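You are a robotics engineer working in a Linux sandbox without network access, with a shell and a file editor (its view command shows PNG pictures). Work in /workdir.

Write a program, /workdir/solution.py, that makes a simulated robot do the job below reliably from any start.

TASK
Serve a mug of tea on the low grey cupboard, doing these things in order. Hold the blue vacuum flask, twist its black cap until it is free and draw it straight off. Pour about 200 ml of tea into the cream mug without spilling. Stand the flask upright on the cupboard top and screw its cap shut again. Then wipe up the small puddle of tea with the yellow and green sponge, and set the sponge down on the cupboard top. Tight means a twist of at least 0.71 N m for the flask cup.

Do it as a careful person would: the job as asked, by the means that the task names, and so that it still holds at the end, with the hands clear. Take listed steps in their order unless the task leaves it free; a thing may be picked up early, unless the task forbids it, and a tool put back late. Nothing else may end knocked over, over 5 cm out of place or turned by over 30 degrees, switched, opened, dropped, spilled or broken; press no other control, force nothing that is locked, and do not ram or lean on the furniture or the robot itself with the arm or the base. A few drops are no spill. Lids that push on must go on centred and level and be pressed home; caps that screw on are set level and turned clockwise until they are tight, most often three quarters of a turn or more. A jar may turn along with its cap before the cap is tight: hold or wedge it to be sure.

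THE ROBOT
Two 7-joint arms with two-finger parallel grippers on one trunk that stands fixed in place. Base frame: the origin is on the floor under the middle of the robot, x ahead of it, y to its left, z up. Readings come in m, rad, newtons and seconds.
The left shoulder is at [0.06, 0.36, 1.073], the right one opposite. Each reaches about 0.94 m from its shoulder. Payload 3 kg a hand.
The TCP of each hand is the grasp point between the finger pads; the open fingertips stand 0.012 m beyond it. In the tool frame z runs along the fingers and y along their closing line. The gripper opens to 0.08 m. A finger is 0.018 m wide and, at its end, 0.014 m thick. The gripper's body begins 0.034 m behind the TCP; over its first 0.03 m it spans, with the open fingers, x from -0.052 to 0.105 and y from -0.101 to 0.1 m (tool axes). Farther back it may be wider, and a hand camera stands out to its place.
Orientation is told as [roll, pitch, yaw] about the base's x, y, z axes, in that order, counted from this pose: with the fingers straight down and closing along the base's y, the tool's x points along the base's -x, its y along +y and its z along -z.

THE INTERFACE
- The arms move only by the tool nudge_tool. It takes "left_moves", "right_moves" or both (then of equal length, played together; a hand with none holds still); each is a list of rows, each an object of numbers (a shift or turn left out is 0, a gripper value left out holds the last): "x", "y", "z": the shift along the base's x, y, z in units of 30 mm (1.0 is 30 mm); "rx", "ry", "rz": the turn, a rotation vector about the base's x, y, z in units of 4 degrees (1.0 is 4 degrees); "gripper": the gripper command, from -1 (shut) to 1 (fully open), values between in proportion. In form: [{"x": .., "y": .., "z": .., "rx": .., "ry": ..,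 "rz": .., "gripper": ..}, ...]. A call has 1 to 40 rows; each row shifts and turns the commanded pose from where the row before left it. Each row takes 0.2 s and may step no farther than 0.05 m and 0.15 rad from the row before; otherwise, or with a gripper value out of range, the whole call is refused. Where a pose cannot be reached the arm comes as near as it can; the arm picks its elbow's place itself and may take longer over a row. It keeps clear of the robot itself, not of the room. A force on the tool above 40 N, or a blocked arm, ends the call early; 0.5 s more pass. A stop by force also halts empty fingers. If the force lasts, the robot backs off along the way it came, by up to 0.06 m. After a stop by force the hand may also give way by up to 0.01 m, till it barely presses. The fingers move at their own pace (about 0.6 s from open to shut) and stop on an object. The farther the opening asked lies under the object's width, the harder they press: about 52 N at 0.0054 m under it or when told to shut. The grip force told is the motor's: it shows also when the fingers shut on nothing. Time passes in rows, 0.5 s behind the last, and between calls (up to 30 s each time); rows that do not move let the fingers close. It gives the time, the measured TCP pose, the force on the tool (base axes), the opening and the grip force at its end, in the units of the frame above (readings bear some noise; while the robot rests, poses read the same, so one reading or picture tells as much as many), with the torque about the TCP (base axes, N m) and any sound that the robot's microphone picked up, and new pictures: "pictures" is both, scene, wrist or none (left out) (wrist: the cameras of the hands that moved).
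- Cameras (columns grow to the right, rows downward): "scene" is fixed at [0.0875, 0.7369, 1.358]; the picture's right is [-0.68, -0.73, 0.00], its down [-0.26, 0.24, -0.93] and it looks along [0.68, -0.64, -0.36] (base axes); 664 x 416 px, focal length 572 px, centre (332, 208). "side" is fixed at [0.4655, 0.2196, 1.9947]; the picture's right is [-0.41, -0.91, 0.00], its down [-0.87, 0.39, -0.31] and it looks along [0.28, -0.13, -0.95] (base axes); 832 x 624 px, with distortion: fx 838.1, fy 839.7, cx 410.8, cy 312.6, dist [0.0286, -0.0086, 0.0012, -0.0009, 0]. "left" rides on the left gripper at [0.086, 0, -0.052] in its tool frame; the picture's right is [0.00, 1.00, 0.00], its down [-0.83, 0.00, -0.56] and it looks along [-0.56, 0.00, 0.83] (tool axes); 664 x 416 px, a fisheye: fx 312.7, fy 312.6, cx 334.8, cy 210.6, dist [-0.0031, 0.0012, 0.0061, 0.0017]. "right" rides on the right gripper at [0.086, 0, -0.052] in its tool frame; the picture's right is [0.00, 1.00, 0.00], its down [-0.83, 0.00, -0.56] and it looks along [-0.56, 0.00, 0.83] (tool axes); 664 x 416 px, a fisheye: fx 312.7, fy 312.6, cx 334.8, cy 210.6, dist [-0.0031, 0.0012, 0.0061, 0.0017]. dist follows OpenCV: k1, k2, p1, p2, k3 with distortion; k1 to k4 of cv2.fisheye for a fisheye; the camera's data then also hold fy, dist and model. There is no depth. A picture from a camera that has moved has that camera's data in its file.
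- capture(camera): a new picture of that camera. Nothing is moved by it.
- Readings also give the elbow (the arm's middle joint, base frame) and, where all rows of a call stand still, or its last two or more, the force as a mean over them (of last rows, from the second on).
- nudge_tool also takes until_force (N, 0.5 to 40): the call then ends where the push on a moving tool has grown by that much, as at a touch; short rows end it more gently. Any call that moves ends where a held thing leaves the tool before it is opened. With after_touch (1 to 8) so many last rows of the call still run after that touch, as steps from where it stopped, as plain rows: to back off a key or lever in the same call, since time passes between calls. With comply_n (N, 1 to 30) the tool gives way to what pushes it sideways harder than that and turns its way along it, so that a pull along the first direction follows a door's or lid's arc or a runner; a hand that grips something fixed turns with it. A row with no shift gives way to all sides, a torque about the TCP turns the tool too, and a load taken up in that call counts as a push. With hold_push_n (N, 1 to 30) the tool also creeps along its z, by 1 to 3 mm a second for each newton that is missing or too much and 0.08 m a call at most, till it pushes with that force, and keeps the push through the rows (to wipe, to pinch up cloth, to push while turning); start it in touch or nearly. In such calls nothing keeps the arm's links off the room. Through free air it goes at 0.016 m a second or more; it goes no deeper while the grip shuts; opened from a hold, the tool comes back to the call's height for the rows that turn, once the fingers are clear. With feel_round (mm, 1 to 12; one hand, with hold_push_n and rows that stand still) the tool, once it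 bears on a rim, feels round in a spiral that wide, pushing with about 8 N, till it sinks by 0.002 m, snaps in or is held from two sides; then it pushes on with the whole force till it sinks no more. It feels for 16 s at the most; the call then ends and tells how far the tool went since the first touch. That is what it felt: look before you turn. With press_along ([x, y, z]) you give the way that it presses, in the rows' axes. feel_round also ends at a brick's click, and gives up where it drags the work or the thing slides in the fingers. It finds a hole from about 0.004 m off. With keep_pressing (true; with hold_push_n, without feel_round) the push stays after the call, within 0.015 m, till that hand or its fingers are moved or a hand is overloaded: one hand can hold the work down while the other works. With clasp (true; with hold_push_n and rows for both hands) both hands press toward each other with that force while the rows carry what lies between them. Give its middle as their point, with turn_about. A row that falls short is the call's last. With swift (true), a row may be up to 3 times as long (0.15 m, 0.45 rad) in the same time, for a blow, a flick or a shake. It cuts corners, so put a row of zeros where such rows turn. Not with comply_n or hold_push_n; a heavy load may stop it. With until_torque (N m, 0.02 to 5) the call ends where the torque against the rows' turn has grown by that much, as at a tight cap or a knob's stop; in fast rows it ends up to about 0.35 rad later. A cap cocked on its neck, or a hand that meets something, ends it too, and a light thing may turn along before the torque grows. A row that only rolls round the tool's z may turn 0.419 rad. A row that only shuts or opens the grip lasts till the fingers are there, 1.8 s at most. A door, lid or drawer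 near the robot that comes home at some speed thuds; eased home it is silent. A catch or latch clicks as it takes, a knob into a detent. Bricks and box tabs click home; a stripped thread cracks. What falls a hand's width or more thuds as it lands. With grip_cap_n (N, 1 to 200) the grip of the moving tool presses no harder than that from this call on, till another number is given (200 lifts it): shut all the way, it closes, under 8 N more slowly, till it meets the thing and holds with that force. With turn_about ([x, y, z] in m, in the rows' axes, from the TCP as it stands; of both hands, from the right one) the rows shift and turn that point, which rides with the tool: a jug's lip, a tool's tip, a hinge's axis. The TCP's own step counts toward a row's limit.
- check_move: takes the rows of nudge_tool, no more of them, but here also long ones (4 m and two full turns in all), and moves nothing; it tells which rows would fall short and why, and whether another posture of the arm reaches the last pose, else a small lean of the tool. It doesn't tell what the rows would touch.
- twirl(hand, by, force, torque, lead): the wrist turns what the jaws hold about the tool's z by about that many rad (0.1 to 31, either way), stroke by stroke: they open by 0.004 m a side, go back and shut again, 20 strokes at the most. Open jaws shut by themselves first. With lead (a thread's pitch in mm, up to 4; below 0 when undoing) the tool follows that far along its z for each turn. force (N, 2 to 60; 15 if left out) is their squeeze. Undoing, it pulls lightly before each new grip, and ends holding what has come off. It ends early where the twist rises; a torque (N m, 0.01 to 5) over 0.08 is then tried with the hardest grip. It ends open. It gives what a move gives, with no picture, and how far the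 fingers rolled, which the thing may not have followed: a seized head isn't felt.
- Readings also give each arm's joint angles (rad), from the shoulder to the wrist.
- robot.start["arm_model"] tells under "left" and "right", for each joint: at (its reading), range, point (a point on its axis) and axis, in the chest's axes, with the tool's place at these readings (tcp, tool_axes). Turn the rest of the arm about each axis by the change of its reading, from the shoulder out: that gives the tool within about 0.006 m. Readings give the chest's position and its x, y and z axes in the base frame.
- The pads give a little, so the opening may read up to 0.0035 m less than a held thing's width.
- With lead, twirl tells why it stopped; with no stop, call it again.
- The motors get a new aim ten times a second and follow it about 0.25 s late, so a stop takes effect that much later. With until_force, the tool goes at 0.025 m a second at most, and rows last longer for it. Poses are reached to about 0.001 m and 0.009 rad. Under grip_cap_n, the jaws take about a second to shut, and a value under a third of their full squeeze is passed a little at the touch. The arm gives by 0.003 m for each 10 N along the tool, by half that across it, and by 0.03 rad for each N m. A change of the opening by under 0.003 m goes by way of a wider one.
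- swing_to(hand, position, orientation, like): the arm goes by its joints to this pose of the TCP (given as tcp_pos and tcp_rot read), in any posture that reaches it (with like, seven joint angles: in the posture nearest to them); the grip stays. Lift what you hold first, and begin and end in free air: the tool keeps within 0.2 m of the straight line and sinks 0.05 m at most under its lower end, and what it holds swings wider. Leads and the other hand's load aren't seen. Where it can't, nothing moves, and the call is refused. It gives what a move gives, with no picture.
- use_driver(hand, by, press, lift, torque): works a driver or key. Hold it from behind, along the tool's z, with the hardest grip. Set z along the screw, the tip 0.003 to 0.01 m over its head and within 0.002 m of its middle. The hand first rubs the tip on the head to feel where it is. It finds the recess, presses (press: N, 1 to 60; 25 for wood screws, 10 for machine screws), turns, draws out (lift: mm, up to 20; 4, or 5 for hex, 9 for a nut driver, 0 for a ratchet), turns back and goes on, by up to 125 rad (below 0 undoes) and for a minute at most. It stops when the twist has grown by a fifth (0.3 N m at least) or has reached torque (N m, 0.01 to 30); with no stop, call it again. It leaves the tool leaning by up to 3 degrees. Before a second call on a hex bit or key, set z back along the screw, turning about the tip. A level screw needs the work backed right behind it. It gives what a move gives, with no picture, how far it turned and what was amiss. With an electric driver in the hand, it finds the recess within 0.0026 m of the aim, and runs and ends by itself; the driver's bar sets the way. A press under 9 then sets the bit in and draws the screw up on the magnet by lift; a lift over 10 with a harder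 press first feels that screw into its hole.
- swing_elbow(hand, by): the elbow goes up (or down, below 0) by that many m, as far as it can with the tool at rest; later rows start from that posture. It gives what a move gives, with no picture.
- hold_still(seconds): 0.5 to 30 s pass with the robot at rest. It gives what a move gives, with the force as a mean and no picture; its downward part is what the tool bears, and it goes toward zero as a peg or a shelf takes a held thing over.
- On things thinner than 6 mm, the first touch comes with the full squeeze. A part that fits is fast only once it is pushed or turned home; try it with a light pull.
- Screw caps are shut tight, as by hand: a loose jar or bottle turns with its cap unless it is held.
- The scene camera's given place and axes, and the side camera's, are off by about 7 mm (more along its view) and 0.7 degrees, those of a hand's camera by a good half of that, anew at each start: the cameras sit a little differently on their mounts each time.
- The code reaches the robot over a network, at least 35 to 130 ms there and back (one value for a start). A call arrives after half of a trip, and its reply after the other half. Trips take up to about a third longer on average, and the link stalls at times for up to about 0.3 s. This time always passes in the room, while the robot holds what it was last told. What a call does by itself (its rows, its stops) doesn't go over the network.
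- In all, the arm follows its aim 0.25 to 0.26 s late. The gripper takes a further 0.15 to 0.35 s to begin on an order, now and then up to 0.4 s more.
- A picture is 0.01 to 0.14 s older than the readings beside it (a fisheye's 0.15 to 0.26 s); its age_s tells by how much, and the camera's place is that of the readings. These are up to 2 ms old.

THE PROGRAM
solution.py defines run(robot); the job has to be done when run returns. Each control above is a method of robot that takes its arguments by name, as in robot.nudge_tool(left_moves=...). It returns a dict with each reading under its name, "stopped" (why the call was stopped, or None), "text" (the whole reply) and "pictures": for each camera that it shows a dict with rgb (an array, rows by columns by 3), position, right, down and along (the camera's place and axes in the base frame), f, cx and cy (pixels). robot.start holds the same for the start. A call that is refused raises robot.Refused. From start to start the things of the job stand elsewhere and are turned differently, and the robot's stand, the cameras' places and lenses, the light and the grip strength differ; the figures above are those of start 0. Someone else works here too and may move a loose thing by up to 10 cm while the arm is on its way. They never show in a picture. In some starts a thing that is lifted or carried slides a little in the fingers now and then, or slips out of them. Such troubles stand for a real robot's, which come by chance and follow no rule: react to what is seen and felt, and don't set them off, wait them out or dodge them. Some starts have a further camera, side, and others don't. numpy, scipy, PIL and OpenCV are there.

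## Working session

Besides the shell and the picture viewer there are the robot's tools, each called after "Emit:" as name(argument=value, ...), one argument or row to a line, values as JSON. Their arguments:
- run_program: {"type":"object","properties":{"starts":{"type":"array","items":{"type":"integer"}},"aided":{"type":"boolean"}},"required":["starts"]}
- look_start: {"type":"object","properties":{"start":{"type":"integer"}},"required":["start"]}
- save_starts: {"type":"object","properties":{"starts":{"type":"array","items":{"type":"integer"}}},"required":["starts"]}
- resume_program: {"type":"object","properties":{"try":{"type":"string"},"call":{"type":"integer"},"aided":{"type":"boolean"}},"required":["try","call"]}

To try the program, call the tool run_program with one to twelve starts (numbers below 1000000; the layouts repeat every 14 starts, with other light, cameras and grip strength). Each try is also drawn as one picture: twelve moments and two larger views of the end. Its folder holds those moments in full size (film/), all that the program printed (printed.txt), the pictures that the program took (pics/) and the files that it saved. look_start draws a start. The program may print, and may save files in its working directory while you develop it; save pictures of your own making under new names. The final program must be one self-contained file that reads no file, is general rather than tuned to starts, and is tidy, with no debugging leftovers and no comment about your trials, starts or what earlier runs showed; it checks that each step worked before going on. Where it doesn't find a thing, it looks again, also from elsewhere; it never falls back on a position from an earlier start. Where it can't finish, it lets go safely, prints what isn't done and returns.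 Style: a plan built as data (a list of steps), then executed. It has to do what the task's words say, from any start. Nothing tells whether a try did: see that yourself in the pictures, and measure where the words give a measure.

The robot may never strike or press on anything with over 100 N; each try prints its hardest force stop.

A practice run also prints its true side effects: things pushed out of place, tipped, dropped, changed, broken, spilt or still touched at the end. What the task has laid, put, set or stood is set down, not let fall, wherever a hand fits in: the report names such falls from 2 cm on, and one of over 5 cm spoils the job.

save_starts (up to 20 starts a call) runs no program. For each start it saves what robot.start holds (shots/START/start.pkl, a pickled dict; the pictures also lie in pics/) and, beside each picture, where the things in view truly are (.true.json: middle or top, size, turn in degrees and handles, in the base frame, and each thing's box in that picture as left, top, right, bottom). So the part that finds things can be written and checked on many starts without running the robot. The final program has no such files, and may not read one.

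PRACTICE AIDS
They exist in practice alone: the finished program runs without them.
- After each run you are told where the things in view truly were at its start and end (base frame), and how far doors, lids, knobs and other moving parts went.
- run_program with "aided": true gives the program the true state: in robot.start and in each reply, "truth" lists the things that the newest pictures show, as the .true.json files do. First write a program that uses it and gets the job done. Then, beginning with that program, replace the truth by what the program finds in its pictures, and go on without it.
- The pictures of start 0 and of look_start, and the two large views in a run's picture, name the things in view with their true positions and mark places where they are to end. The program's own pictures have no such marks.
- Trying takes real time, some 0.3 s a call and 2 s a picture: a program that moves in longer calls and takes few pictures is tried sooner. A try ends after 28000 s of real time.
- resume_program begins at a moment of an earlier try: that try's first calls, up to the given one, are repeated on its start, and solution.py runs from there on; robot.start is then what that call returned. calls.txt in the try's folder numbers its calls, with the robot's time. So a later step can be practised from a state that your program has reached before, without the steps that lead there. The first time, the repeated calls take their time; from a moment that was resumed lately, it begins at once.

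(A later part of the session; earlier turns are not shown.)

View /workdir/m_side.png

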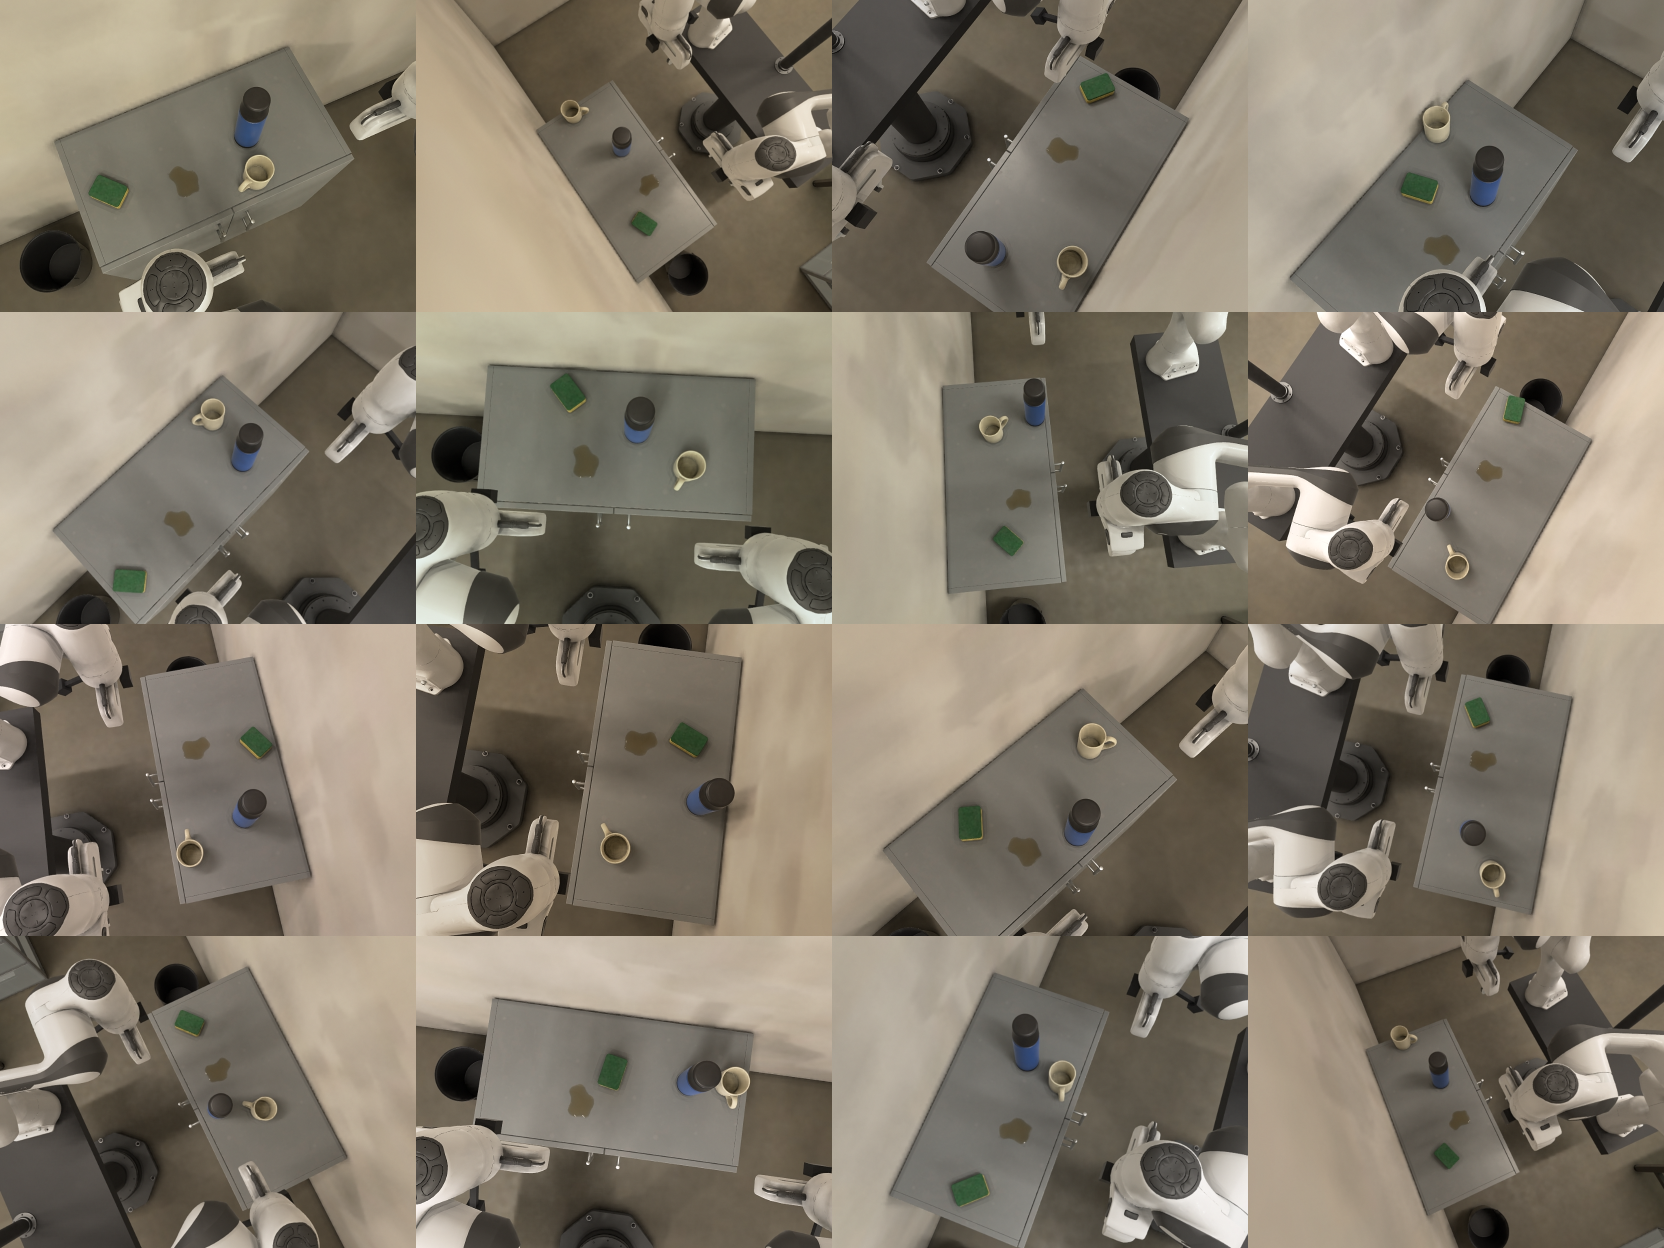

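View /workdir/m_scene.png

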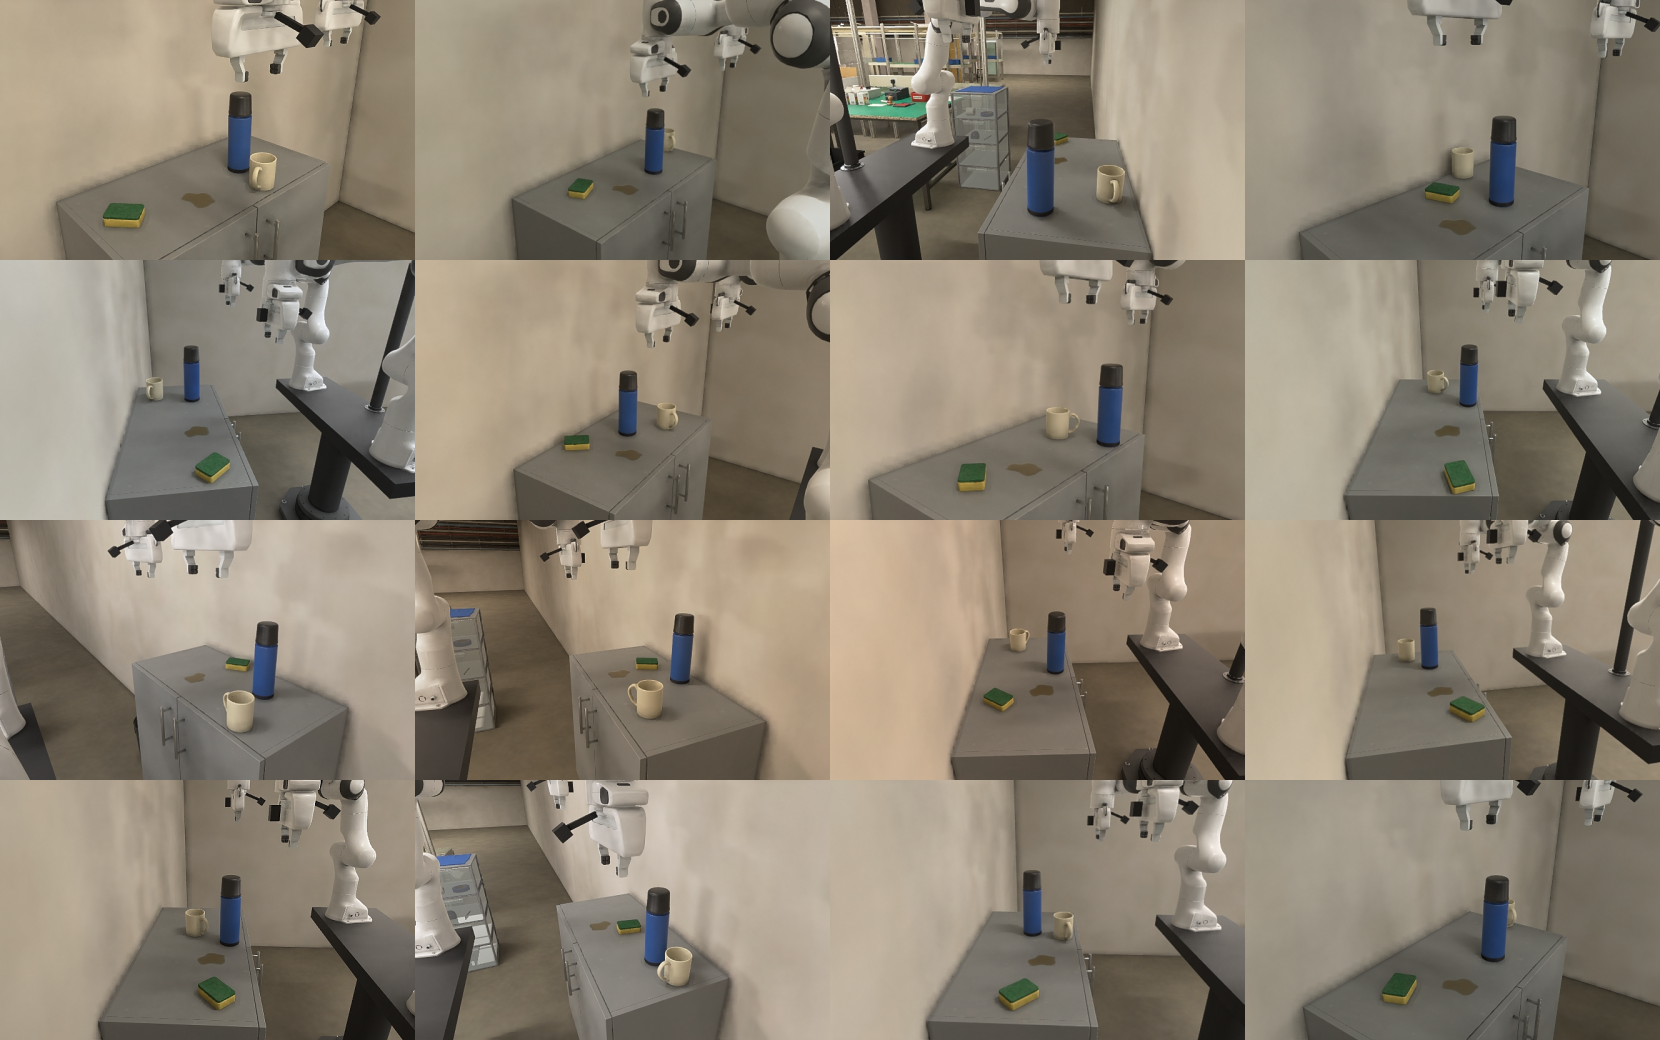

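```bash
cd /workdir; python3 -c "
import cv2,numpy as np
a=cv2.imread('shots/2/pics/000_scene.png')[170:370,290:490]
b=cv2.imread('shots/4/pics/000_scene.png')[0:200,340:540]
c=cv2.imread('shots/0/pics/000_scene.png')[0:150,320:520]
d=cv2.imread('shots/13/pics/000_scene.png')[0:170,180:380]
f=lambda x:cv2.resize(x,None,fx=4,fy=4,interpolation=cv2.INTER_CUBIC)
top=np.hstack([f(a),f(b)])
c=cv2.copyMakeBorder(c,0,20,0,0,0)
cv2.imwrite('z.png',np.vstack([top,np.hstack([f(c),f(d)])]))
"
```

```text
(no output)
```

View /workdir/z.png

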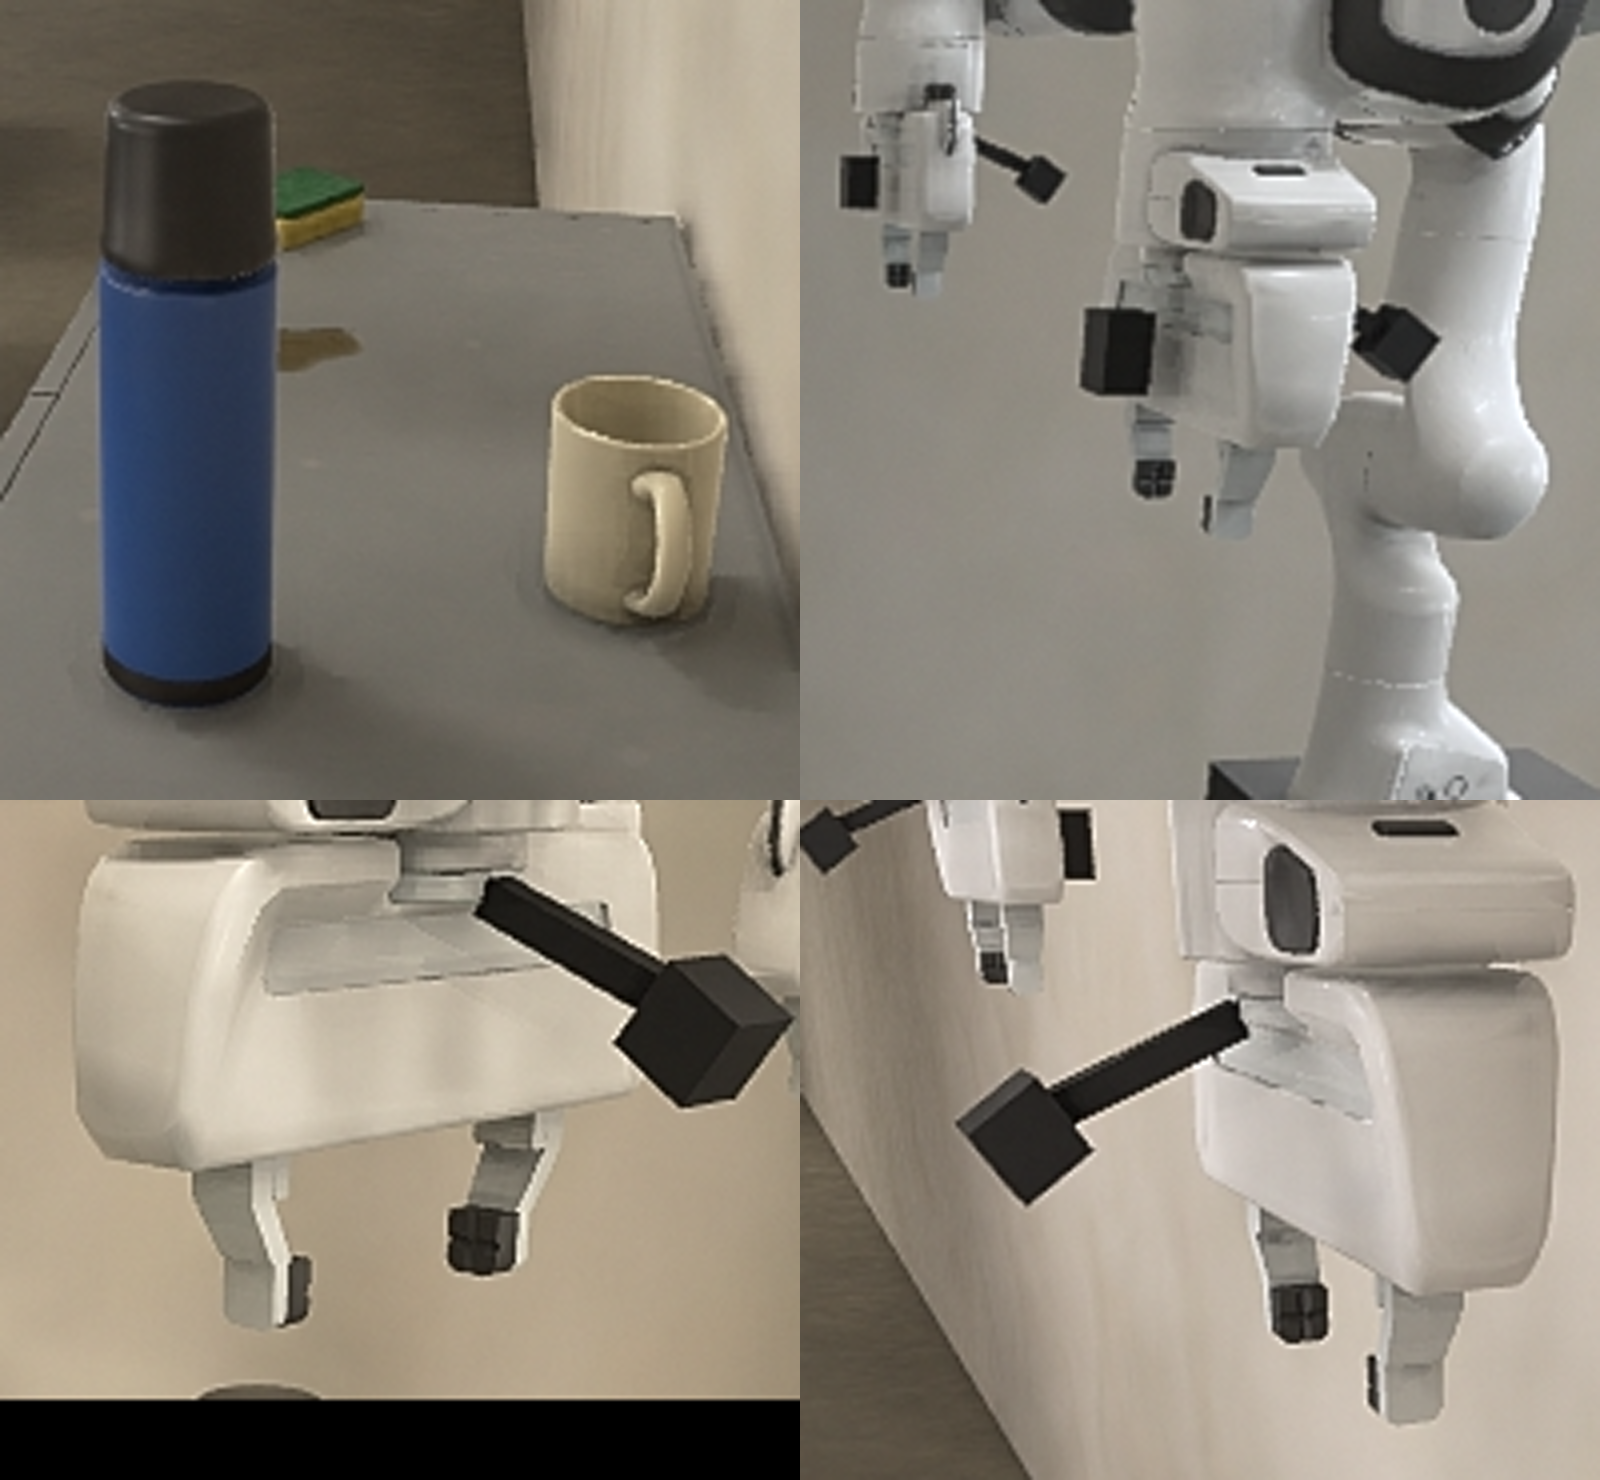

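```bash
mkdir -p /workdir/dev; cd /workdir/dev; cat > kin.py <<'E'
import numpy as np
from scipy.spatial.transform import Rotation as Rot
R_DOWN = np.diag([-1.0, 1.0, -1.0])
UP = np.array([0,0,1.0])
def unit(v):
    v=np.asarray(v,float); return v/np.linalg.norm(v,axis=-1,keepdims=True)
def rotv(v): return Rot.from_rotvec(v).as_matrix()
def logm(R): return Rot.from_matrix(R).as_rotvec()
def rpy2R(r): return Rot.from_euler('xyz',r).as_matrix()@R_DOWN
def R2rpy(R): return Rot.from_matrix(R@R_DOWN).as_euler('xyz')
def skew(a): return np.array([[0,-a[2],a[1]],[a[2],0,-a[0]],[-a[1],a[0],0]])
class Kin:
    def __init__(s,model,chest):
        s.at=np.array(model['at']); s.lo,s.hi=np.array(model['range']).T
        s.pt=np.array(model['point'])+chest; s.ax=unit(model['axis'])
        s.tcp=np.array(model['tcp'])+chest
        s.R=Rot.from_matrix(np.array(model['tool_axes']).T).as_matrix()
        s.K=[skew(a) for a in s.ax]; s.K2=[k@k for k in s.K]
    def fk(s,q):
        q=np.atleast_2d(q); n=len(q); d=q-s.at
        R=np.tile(np.eye(3),(n,1,1)); t=np.zeros((n,3)); P=np.empty((n,7,3)); A=np.empty((n,7,3))
        for i in range(7):
            P[:,i]=R@s.pt[i]+t; A[:,i]=R@s.ax[i]
            R=R@(np.eye(3)+np.sin(d[:,i])[:,None,None]*s.K[i]+(1-np.cos(d[:,i]))[:,None,None]*s.K2[i])
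            t=P[:,i]-R@s.pt[i]
        return R@s.tcp+t,R@s.R,P,A
    def ik(s,q,p,R,iters=30,margin=0.0):
        q=np.array(np.atleast_2d(q),float)
        for _ in range(iters):
            pp,RR,P,A=s.fk(q)
            e=np.concatenate([p-pp,0.3*logm(R@RR.transpose(0,2,1))],1)
            J=np.concatenate([np.cross(A,pp[:,None]-P),0.3*A],2).transpose(0,2,1)
            dq=(J.transpose(0,2,1)@np.linalg.solve(J@J.transpose(0,2,1)+2e-4*np.eye(6),e[...,None]))[...,0]
            dq*=np.minimum(1,0.4/(np.abs(dq).max(1,keepdims=True)+1e-9))
            q=np.clip(q+dq,s.lo+margin,s.hi-margin)
        return q,np.linalg.norm(e,axis=1)
def side_R(az,up=1):
    z=np.array([np.cos(az),np.sin(az),0]); x=up*UP
    return np.stack([x,np.cross(z,x),z],1)
E
cat > t1.py <<'E'
from kin import *
import pickle,json,glob
np.set_printoptions(precision=2,suppress=True,linewidth=160)
def truth(i):
    T={}
    for f in glob.glob(f'../shots/{i}/pics/*.true.json'):
        for t in json.load(open(f))['things']: T[t['name']]=t
    return T
s=pickle.load(open('../shots/0/start.pkl','rb'))
K={h:Kin(s['arm_model'][h],np.array(s['chest position'])) for h in('left','right')}
if __name__=='__main__':
  for i in range(1,6):
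    t=pickle.load(open(f'../shots/{i}/start.pkl','rb'))
    for h in K:
        p,R,P,A=K[h].fk(t[h+'_joint angles']); print(i,h,(p[0]-t[h+'_tcp_pos'])*1000,(P[0,3]-t[h+'_elbow'])*1000, t[h+'_joint angles'])
  rng=np.random.default_rng(0)
  k=K['right']
  for i in range(14):
    f=np.array(truth(i)['vacuum flask']['centre']); f[2]=0.93
    out=[]
    for az in range(-60,121,15):
        q0=rng.uniform(k.lo,k.hi,(100,7))
        q,e=k.ik(q0,f,side_R(np.radians(az)),60,0.1)
        ok=(e<1e-3)&(k.fk(q)[2][:,3,2]>1.05)
        out.append(ok.sum())
    print(i,f,out)
E
python3 t1.py
```

```text
1 left [ 0.09  0.82 -0.45] [0.55 2.32 1.02] [0.267, -0.096, 0.087, 1.819, 0.009, 1.419, 0.354]
1 right [ 0.11  0.2  -0.32] [2.28 0.44 0.83] [0.115, -0.316, 0.15, 1.955, 0.047, 1.499, 0.253]
2 left [-0.12  0.17 -0.67] [1.49 0.75 1.03] [0.218, 0.246, 0.073, 1.44, -0.017, 1.457, 0.291]
2 right [-0.13 -0.2  -0.24] [-1.03  2.18  1.46] [-0.023, -0.255, 0.073, 1.833, 0.019, 1.564, 0.047]
3 left [-0.12  0.26 -0.05] [-1.01  2.18  1.58] [0.045, -0.122, -0.023, 1.658, -0.003, 1.606, 0.023]
3 right [-0.26  0.09 -0.43] [ 0.85  0.93 -0.21] [0.293, -0.225, 0.14, 1.857, 0.031, 1.508, 0.428]
4 left [0.08 0.46 0.14] [3.29 0.36 2.54] [0.031, -0.22, 0.072, 2.019, 0.016, 1.342, 0.098]
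4 right [ 0.22 -0.23  0.77] [0.96 0.5  2.66] [0.211, -0.063, 0.096, 1.689, 0.005, 1.513, 0.307]
5 left [-0.01 -0.33 -0.06] [ 1.05 -0.32 -3.11] [0.175, -0.098, 0.124, 1.684, 0.012, 1.555, 0.297]
5 right [-0.04  0.35  0.2 ] [-1.26 -2.74  0.51] [0.11, -0.26, 0.099, 1.897, 0.026, 1.503, 0.204]
0 [ 0.82 -0.09  0.93] [np.int64(0), np.int64(26), np.int64(24), np.int64(21), np.int64(11), np.int64(0), np.int64(5), np.int64(34), np.int64(24), np.int64(32), np.int64(27), np.int64(0), np.int64(0)]
1 [ 0.73 -0.11  0.93] [np.int64(33), np.int64(24), np.int64(16), np.int64(24), np.int64(15), np.int64(1), np.int64(8), np.int64(28), np.int64(26), np.int64(32), np.int64(31), np.int64(21), np.int64(25)]
2 [ 0.72 -0.27  0.93] [np.int64(42), np.int64(28), np.int64(25), np.int64(7), np.int64(3), np.int64(4), np.int64(14), np.int64(24), np.int64(29), np.int64(27), np.int64(28), np.int64(33), np.int64(23)]
3 [ 0.72 -0.    0.93] [np.int64(37), np.int64(37), np.int64(37), np.int64(27), np.int64(19), np.int64(7), np.int64(0), np.int64(10), np.int64(27), np.int64(26), np.int64(33), np.int64(21), np.int64(0)]
4 [ 0.77 -0.11  0.93] [np.int64(32), np.int64(30), np.int64(28), np.int64(24), np.int64(13), np.int64(2), np.int64(5), np.int64(25), np.int64(26), np.int64(34), np.int64(26), np.int64(28), np.int64(0)]
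5 [ 0.82 -0.06  0.93] [np.int64(0), np.int64(26), np.int64(25), np.int64(17), np.int64(24), np.int64(3), np.int64(10), np.int64(24), np.int64(26), np.int64(30), np.int64(31), np.int64(0), np.int64(0)]
6 [ 0.63 -0.13  0.93] [np.int64(46), np.int64(30), np.int64(31), np.int64(18), np.int64(19), np.int64(2), np.int64(5), np.int64(17), np.int64(31), np.int64(20), np.int64(35), np.int64(34), np.int64(27)]
7 [ 0.64 -0.08  0.93] [np.int64(39), np.int64(45), np.int64(33), np.int64(33), np.int64(20), np.int64(3), np.int64(1), np.int64(13), np.int64(31), np.int64(27), np.int64(37), np.int64(31), np.int64(35)]
8 [ 0.83 -0.07  0.93] [np.int64(0), np.int64(33), np.int64(18), np.int64(32), np.int64(15), np.int64(2), np.int64(9), np.int64(24), np.int64(27), np.int64(34), np.int64(14), np.int64(0), np.int64(0)]
9 [0.92 0.04 0.93] [np.int64(0), np.int64(0), np.int64(0), np.int64(0), np.int64(0), np.int64(0), np.int64(0), np.int64(0), np.int64(0), np.int64(0), np.int64(0), np.int64(0), np.int64(0)]
10 [ 0.66 -0.01  0.93] [np.int64(34), np.int64(35), np.int64(33), np.int64(24), np.int64(23), np.int64(9), np.int64(0), np.int64(4), np.int64(30), np.int64(32), np.int64(22), np.int64(36), np.int64(31)]
11 [ 0.73 -0.12  0.93] [np.int64(29), np.int64(27), np.int64(20), np.int64(34), np.int64(8), np.int64(0), np.int64(8), np.int64(26), np.int64(31), np.int64(30), np.int64(44), np.int64(27), np.int64(22)]
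12 [0.66 0.07 0.93] [np.int64(26), np.int64(32), np.int64(41), np.int64(30), np.int64(26), np.int64(13), np.int64(3), np.int64(8), np.int64(18), np.int64(31), np.int64(30), np.int64(33), np.int64(31)]
13 [ 0.82 -0.17  0.93] [np.int64(22), np.int64(30), np.int64(27), np.int64(16), np.int64(12), np.int64(0), np.int64(16), np.int64(27), np.int64(28), np.int64(31), np.int64(28), np.int64(0), np.int64(0)]
```

```bash
cd /workdir/dev; cat > base.py <<'E'
import pickle
np.set_printoptions(precision=4,suppress=True,linewidth=200)
class Bot:
    def __init__(s,robot):
        s.r=robot; s.st=robot.start; s.log=[]
        s.K={h:Kin(robot.start['arm_model'][h],np.array([0,0,1.073])) for h in('left','right')} if 'arm_model' in robot.start else None
    def call(s,name,**kw):
        r=getattr(s.r,name)(**kw)
        if 'left_tcp_pos' in r: s.st=r
        if r.get('stopped'): print('  STOP',name,r['stopped'])
        return r
    def p(s,h): return np.array(s.st[h+'_tcp_pos'])
    def R(s,h): return rpy2R(s.st[h+'_tcp_rot'])
    def q(s,h): return np.array(s.st[h+'_joint angles'])
    def show(s,h,tag=''):
        t=s.st; print(tag,h,'t',t['time'],'p',s.p(h),'z',s.R(h)[:,2],'q',s.q(h),'F',t[h+'_force'],'T',t[h+'_torque'],'w',t[h+'_grip_width'],t[h+'_grip_force'])
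    def rows(s,p0,R0,p1,R1,step=0.04,turn=0.12):
        d=np.array(p1)-p0; w=logm(R1@R0.T); n=max(1,int(np.ceil(max(np.linalg.norm(d)/step,np.linalg.norm(w)/turn))))
        return [dict(zip(('x','y','z','rx','ry','rz'),map(float,np.r_[d/n/0.03,np.degrees(w/n)/4])))]*n
    def move(s,h,p,R=None,step=0.04,turn=0.12,**kw):
        rows=s.rows(s.p(h),s.R(h),p,s.R(h) if R is None else R,step,turn)
        for i in range(0,len(rows),40): r=s.call('nudge_tool',**{h+'_moves':rows[i:i+40]},**kw)
        return r
    def grip(s,h,g,**kw): return s.call('nudge_tool',**{h+'_moves':[{'gripper':g}]},**kw)
    def swing(s,h,q):
        p,R,_,_=s.K[h].fk(q)
        return s.call('swing_to',hand=h,position=p[0].tolist(),orientation=R2rpy(R[0]).tolist(),like=list(map(float,q)))
def things(r):
    t=r['truth']; 
    if isinstance(t,dict): t=t['things']
    return {x['name']:x for x in t}
E
cat > t2.py <<'E'
from t1 import *
rng=np.random.default_rng(0)
k=K['right']
f=np.array([0.656,-0.005,0.955])
for up in(1,-1):
  for az in (60,75,90):
    q0=rng.uniform(k.lo,k.hi,(300,7))
    q,e=k.ik(q0,f,side_R(np.radians(az),up),60,0.1)
    P=k.fk(q)[2]
    ok=(e<1e-3)&(P[:,3,2]>1.2)&(abs(q[:,0])<1.5)
    idx=np.where(ok)[0]; idx=idx[np.argsort(q[idx,0])]
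    print(up,az)
    for i in idx[::max(1,len(idx)//6)]: print('  ',q[i],P[i,3],P[i,4])
E
python3 t2.py
```

```text
1 60
   [-0.61  1.    1.15  1.96  2.11  0.56 -0.08] [ 0.34 -0.46  1.21] [ 0.56 -0.19  1.04]
   [-0.4   0.73  0.86  2.01  2.2   0.79  0.1 ] [ 0.31 -0.4   1.27] [ 0.55 -0.18  1.04]
   [0.36 0.49 0.03 2.06 2.39 1.11 0.37] [ 0.27 -0.28  1.31] [ 0.52 -0.17  1.04]
   [ 0.87  0.55 -0.51  2.09  2.52  1.26  0.53] [ 0.24 -0.21  1.3 ] [ 0.51 -0.16  1.03]
   [ 1.29  0.77 -0.94  2.12  2.7   1.41  0.75] [ 0.2  -0.13  1.27] [ 0.5  -0.15  1.02]
   [ 1.37  0.86 -1.03  2.13  2.76  1.45  0.82] [ 0.18 -0.11  1.25] [ 0.5  -0.15  1.02]
   [ 1.37  0.86 -1.03  2.13  2.76  1.45  0.82] [ 0.18 -0.11  1.25] [ 0.5  -0.15  1.02]
1 75
   [-0.49  0.86  0.95  1.93  1.7   0.76  0.39] [ 0.33 -0.43  1.24] [ 0.57 -0.2   1.04]
   [-0.27  0.69  0.68  1.94  1.84  0.95  0.43] [ 0.32 -0.38  1.28] [ 0.57 -0.2   1.04]
   [0.05 0.58 0.3  1.96 1.98 1.13 0.48] [ 0.3  -0.32  1.29] [ 0.56 -0.19  1.03]
   [ 0.45  0.56 -0.14  1.97  2.11  1.3   0.56] [ 0.28 -0.27  1.3 ] [ 0.56 -0.19  1.03]
   [ 0.87  0.66 -0.61  2.    2.28  1.48  0.67] [ 0.25 -0.2   1.28] [ 0.55 -0.19  1.02]
   [ 1.08  0.77 -0.85  2.02  2.41  1.6   0.76] [ 0.24 -0.16  1.26] [ 0.54 -0.19  1.02]
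1 90
   [-0.52  0.98  0.99  1.82  1.22  0.85  0.69] [ 0.34 -0.44  1.21] [ 0.6  -0.21  1.02]
   [-0.33  0.81  0.72  1.81  1.44  1.04  0.65] [ 0.33 -0.4   1.25] [ 0.6  -0.21  1.03]
   [-0.05  0.69  0.38  1.81  1.62  1.23  0.64] [ 0.32 -0.34  1.27] [ 0.6  -0.21  1.03]
   [ 0.6   0.7  -0.4   1.82  1.95  1.58  0.7 ] [ 0.29 -0.24  1.27] [ 0.6  -0.21  1.02]
   [ 0.89  0.82 -0.74  1.84  2.15  1.76  0.78] [ 0.27 -0.18  1.24] [ 0.59 -0.21  1.02]
   [ 0.98  0.89 -0.86  1.85  2.23  1.83  0.82] [ 0.27 -0.16  1.23] [ 0.59 -0.21  1.02]
-1 60
   [-0.63  1.05  1.18  1.96  2.1   0.52 -3.26] [ 0.34 -0.47  1.2 ] [ 0.56 -0.19  1.04]
   [-0.47  0.8   0.96  2.    2.18  0.73 -3.09] [ 0.32 -0.42  1.26] [ 0.55 -0.18  1.04]
   [-0.17  0.6   0.61  2.03  2.27  0.92 -2.94] [ 0.3  -0.35  1.3 ] [ 0.54 -0.18  1.04]
   [ 0.46  0.49 -0.07  2.07  2.41  1.14 -2.74] [ 0.26 -0.27  1.31] [ 0.52 -0.17  1.04]
   [ 1.13  0.66 -0.77  2.11  2.61  1.35 -2.5 ] [ 0.21 -0.17  1.29] [ 0.51 -0.16  1.03]
   [ 1.31  0.79 -0.96  2.12  2.71  1.42 -2.38] [ 0.19 -0.13  1.26] [ 0.5  -0.15  1.02]
   [ 1.37  0.86 -1.03  2.13  2.76  1.45 -2.32] [ 0.18 -0.11  1.25] [ 0.5  -0.15  1.02]
-1 75
   [-0.49  0.86  0.95  1.93  1.7   0.76 -2.76] [ 0.33 -0.43  1.24] [ 0.57 -0.2   1.04]
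   [-0.3   0.7   0.71  1.94  1.83  0.93 -2.72] [ 0.32 -0.38  1.27] [ 0.57 -0.2   1.04]
   [-0.13  0.63  0.5   1.95  1.91  1.04 -2.69] [ 0.31 -0.35  1.29] [ 0.57 -0.19  1.03]
   [ 0.21  0.56  0.12  1.96  2.03  1.2  -2.63] [ 0.29 -0.3   1.3 ] [ 0.56 -0.19  1.03]
   [ 0.45  0.56 -0.14  1.97  2.11  1.3  -2.58] [ 0.28 -0.27  1.3 ] [ 0.56 -0.19  1.03]
   [ 0.82  0.63 -0.55  1.99  2.25  1.46 -2.49] [ 0.26 -0.21  1.29] [ 0.55 -0.19  1.03]
   [ 1.14  0.82 -0.91  2.02  2.45  1.63 -2.35] [ 0.23 -0.15  1.25] [ 0.54 -0.19  1.02]
-1 90
   [-0.54  1.    1.01  1.82  1.2   0.83 -2.44] [ 0.34 -0.45  1.21] [ 0.6  -0.21  1.02]
   [-0.11  0.71  0.45  1.81  1.59  1.2  -2.5 ] [ 0.32 -0.35  1.26] [ 0.6  -0.21  1.03]
   [ 0.05  0.67  0.26  1.81  1.67  1.29 -2.5 ] [ 0.32 -0.33  1.27] [ 0.6  -0.21  1.03]
   [ 0.16  0.66  0.13  1.81  1.73  1.35 -2.49] [ 0.31 -0.31  1.27] [ 0.6  -0.21  1.03]
   [ 0.61  0.7  -0.41  1.82  1.96  1.59 -2.44] [ 0.29 -0.24  1.27] [ 0.6  -0.21  1.02]
   [ 0.65  0.71 -0.45  1.83  1.98  1.61 -2.43] [ 0.29 -0.23  1.26] [ 0.6  -0.21  1.02]
   [ 0.81  0.77 -0.65  1.84  2.09  1.71 -2.39] [ 0.28 -0.2   1.25] [ 0.6  -0.21  1.02]
   [ 0.91  0.83 -0.77  1.85  2.17  1.77 -2.36] [ 0.27 -0.18  1.24] [ 0.59 -0.21  1.02]
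```

```bash
cd /workdir/dev; cat > e1.py <<'E'
def follow(b,h,poses,**kw):
    p0,R0=b.p(h),b.R(h); rows=[]
    for p,R in poses:
        rows+=b.rows(p0,R0,p,R); p0,R0=p,R
    for i in range(0,len(rows),40): r=b.call('nudge_tool',**{h+'_moves':rows[i:i+40]},**kw)
    return r
def run(robot):
    b=Bot(robot); T=things(robot.start); print(T)
    f=np.array(T['vacuum flask']['centre']); f[2]=0.955
    k=b.K['right']; R=side_R(np.radians(75),-1); z=R[:,2]
    q,e=k.ik([0.2,0.56,0.12,1.96,2.03,1.2,-2.63],f-0.13*z+[0,0,0.05],R); q=q[0]; print(q,e)
    qs=np.linspace(b.q('right'),q,31)[1:]
    ps,Rs,_,_=k.fk(qs); print(ps[::3])
    p0,R0=b.p('right'),b.R('right'); rows=[]
    for p,Rr in zip(ps,Rs): rows+=b.rows(p0,R0,p,Rr,0.05,0.149); p0,R0=p,Rr
    c=robot.check_move(right_moves=rows[:40]); print({a:v for a,v in c.items() if a!='pictures'})
    for i in range(0,30,5):
        follow(b,'right',list(zip(ps,Rs))[i:i+5]); b.show('right'); print('   plan',qs[i+4],ps[i+4])
    r=b.move('right',f-0.13*z,R,pictures='both'); b.show('right'); print(r['text'])
    r=b.move('right',f-0.06*z,R,pictures='wrist'); b.show('right')
    for t in (0.5,0.5,0.5,2,2,2,10,10,10):
        b.call('hold_still',seconds=t); b.show('right',t)
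    r=b.move('right',f-0.005*z,R,step=0.005,until_force=3,pictures='both'); b.show('right')
    b.grip('right',-1,pictures='both'); b.show('right')
    for i in range(3):
        b.call('hold_still',seconds=2); b.show('right')
    L=R_DOWN
    b.move('left',[f[0],f[1],1.14],L,pictures='both'); b.show('left')
    b.move('left',[f[0],f[1],1.038],L,step=0.008,until_force=4,pictures='both'); b.show('left')
    b.grip('left',-1,pictures='both'); b.show('left'); b.show('right')
    r=b.call('twirl',hand='left',by=-12,force=40,lead=-3); print(r['text']); print({a:v for a,v in r.items() if a not in('pictures','text')})
    b.show('left'); b.show('right')
    r=b.call('capture',camera='scene'); print(r.keys()); print(r.get('truth'))
    r=b.call('capture',camera='left')
E
cat kin.py base.py e1.py > ../solution.py
```

```text
(no output)
```

Emit:
run_program(
  starts=[10],
  aided=true,
)

```text
start 10: the program ran to its end; ended at 87 s after 29 calls; force stops 0; side effects: flask is still touched; sponge was laid on the spill, not wiped over it; picture: runs/002_start10/film.png
truly, at the start (base frame, m): vacuum flask middle [0.656, -0.005, 0.926], turned 90.0 degrees; mug middle [0.815, -0.23, 0.847], turned -137.0 degrees; low cupboard top top [0.795, 0.05, 0.8], turned -90.0 degrees; sponge middle [0.883, 0.21, 0.816]; flask cup middle [0.656, -0.005, 1.032], turned 90.0 degrees
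truly, at the end (base frame, m): vacuum flask middle [0.655, -0.007, 0.926], turned 94.0 degrees; mug middle [0.815, -0.23, 0.847], turned -137.0 degrees; low cupboard top top [0.795, 0.05, 0.8], turned -90.0 degrees; sponge middle [0.883, 0.21, 0.816]; flask cup middle [0.655, -0.007, 1.032], turned 106.0 degrees
ft_joint angles': [0.36, 0.515, 0.246, 1.442, -0.127, 1.203, 0.813], 'left_elbow': [0.2659, 0.2625, 1.3117], 'right_tcp_pos': [0.6544, -0.011, 0.9558], 'right_tcp_rot': [2.094, -1.564, -0.785], 'right_force': [0.5, -0.2, -0.1], 'right_mean force': [-0.54, 0.33, 0.38], 'right_torque': [0.01, -0.02, -0.02], 'right_grip_width': 0.0729, 'right_grip_force': 47.1, 'right_joint angles': [0.087, 0.567, 0.248, 1.972, 1.988, 1.164, -2.646], 'right_elbow': [0.2934, -0.3209, 1.2973], 'chest position': [0.0001, 0.0, 1.0731], 'chest axes': [[1.0, 0.0, 0.0], [0.0, 1.0, 0.0], [0.0, 0.0, 1.0]], 'fingers rolled': -0.105, 'strokes': 2, 'truth': [{'name': 'vacuum flask', 'centre': [0.655, -0.007, 0.926], 'size': [0.076, 0.076, 0.253], 'yaw': 94.0, 'tilt': 0, 'foot_top_z': [0.8, 1.053]}, {'name': 'mug', 'centre': [0.815, -0.23, 0.847], 'size': [0.116, 0.078, 0.095], 'yaw': -137.0, 'tilt': 0, 'foot_top_z': [0.8, 0.895], 'handles': [[0.776, -0.267, 0.855]]}, {'name': 'low cupboard top', 'top': [0.795, 0.05, 0.8], 'size': [0.79, 0.39], 'yaw': -90.0}, {'name': 'sponge', 'centre': [0.883, 0.21, 0.816], 'corners': [[0.865, 0.261, 0.803], [0.829, 0.213, 0.817], [0.901, 0.159, 0.829], [0.937, 0.207, 0.803]], 'top_z': 0.832}, {'name': 'flask cup', 'centre': [0.655, -0.007, 1.032], 'size': [0.074, 0.072, 0.066], 'yaw': 106.0, 'tilt': 0, 'foot_top_z': [0.999, 1.065]}]}
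 left t 86.6 p [ 0.6558 -0.0066  1.039 ] z [-0.002  -0.0004 -1.    ] q [ 0.36   0.515  0.246  1.442 -0.127  1.203  0.813] F [0.0, 0.7, -0.7] T [-0.03, -0.01, 0.03] w 0.0799 0.0
 right t 86.6 p [ 0.6544 -0.011   0.9558] z [0.2588 0.9659 0.0034] q [ 0.087  0.567  0.248  1.972  1.988  1.164 -2.646] F [0.5, -0.2, -0.1] T [0.01, -0.02, -0.02] w 0.0729 47.1
dict_keys(['stopped', 'text', 'taken', 'truth', 'pictures'])
[{'name': 'vacuum flask', 'centre': [0.655, -0.007, 0.926], 'size': [0.076, 0.076, 0.253], 'yaw': 94.0, 'tilt': 0, 'foot_top_z': [0.8, 1.053]}, {'name': 'mug', 'centre': [0.815, -0.23, 0.847], 'size': [0.116, 0.078, 0.095], 'yaw': -137.0, 'tilt': 0, 'foot_top_z': [0.8, 0.895], 'handles': [[0.776, -0.267, 0.855]]}, {'name': 'low cupboard top', 'top': [0.795, 0.05, 0.8], 'size': [0.79, 0.39], 'yaw': -90.0}, {'name': 'sponge', 'centre': [0.883, 0.21, 0.816], 'corners': [[0.865, 0.261, 0.803], [0.829, 0.213, 0.817], [0.901, 0.159, 0.829], [0.937, 0.207, 0.803]], 'top_z': 0.832}, {'name': 'flask cup', 'centre': [0.655, -0.007, 1.032], 'size': [0.074, 0.072, 0.066], 'yaw': 106.0, 'tilt': 0, 'foot_top_z': [0.999, 1.065]}]
```

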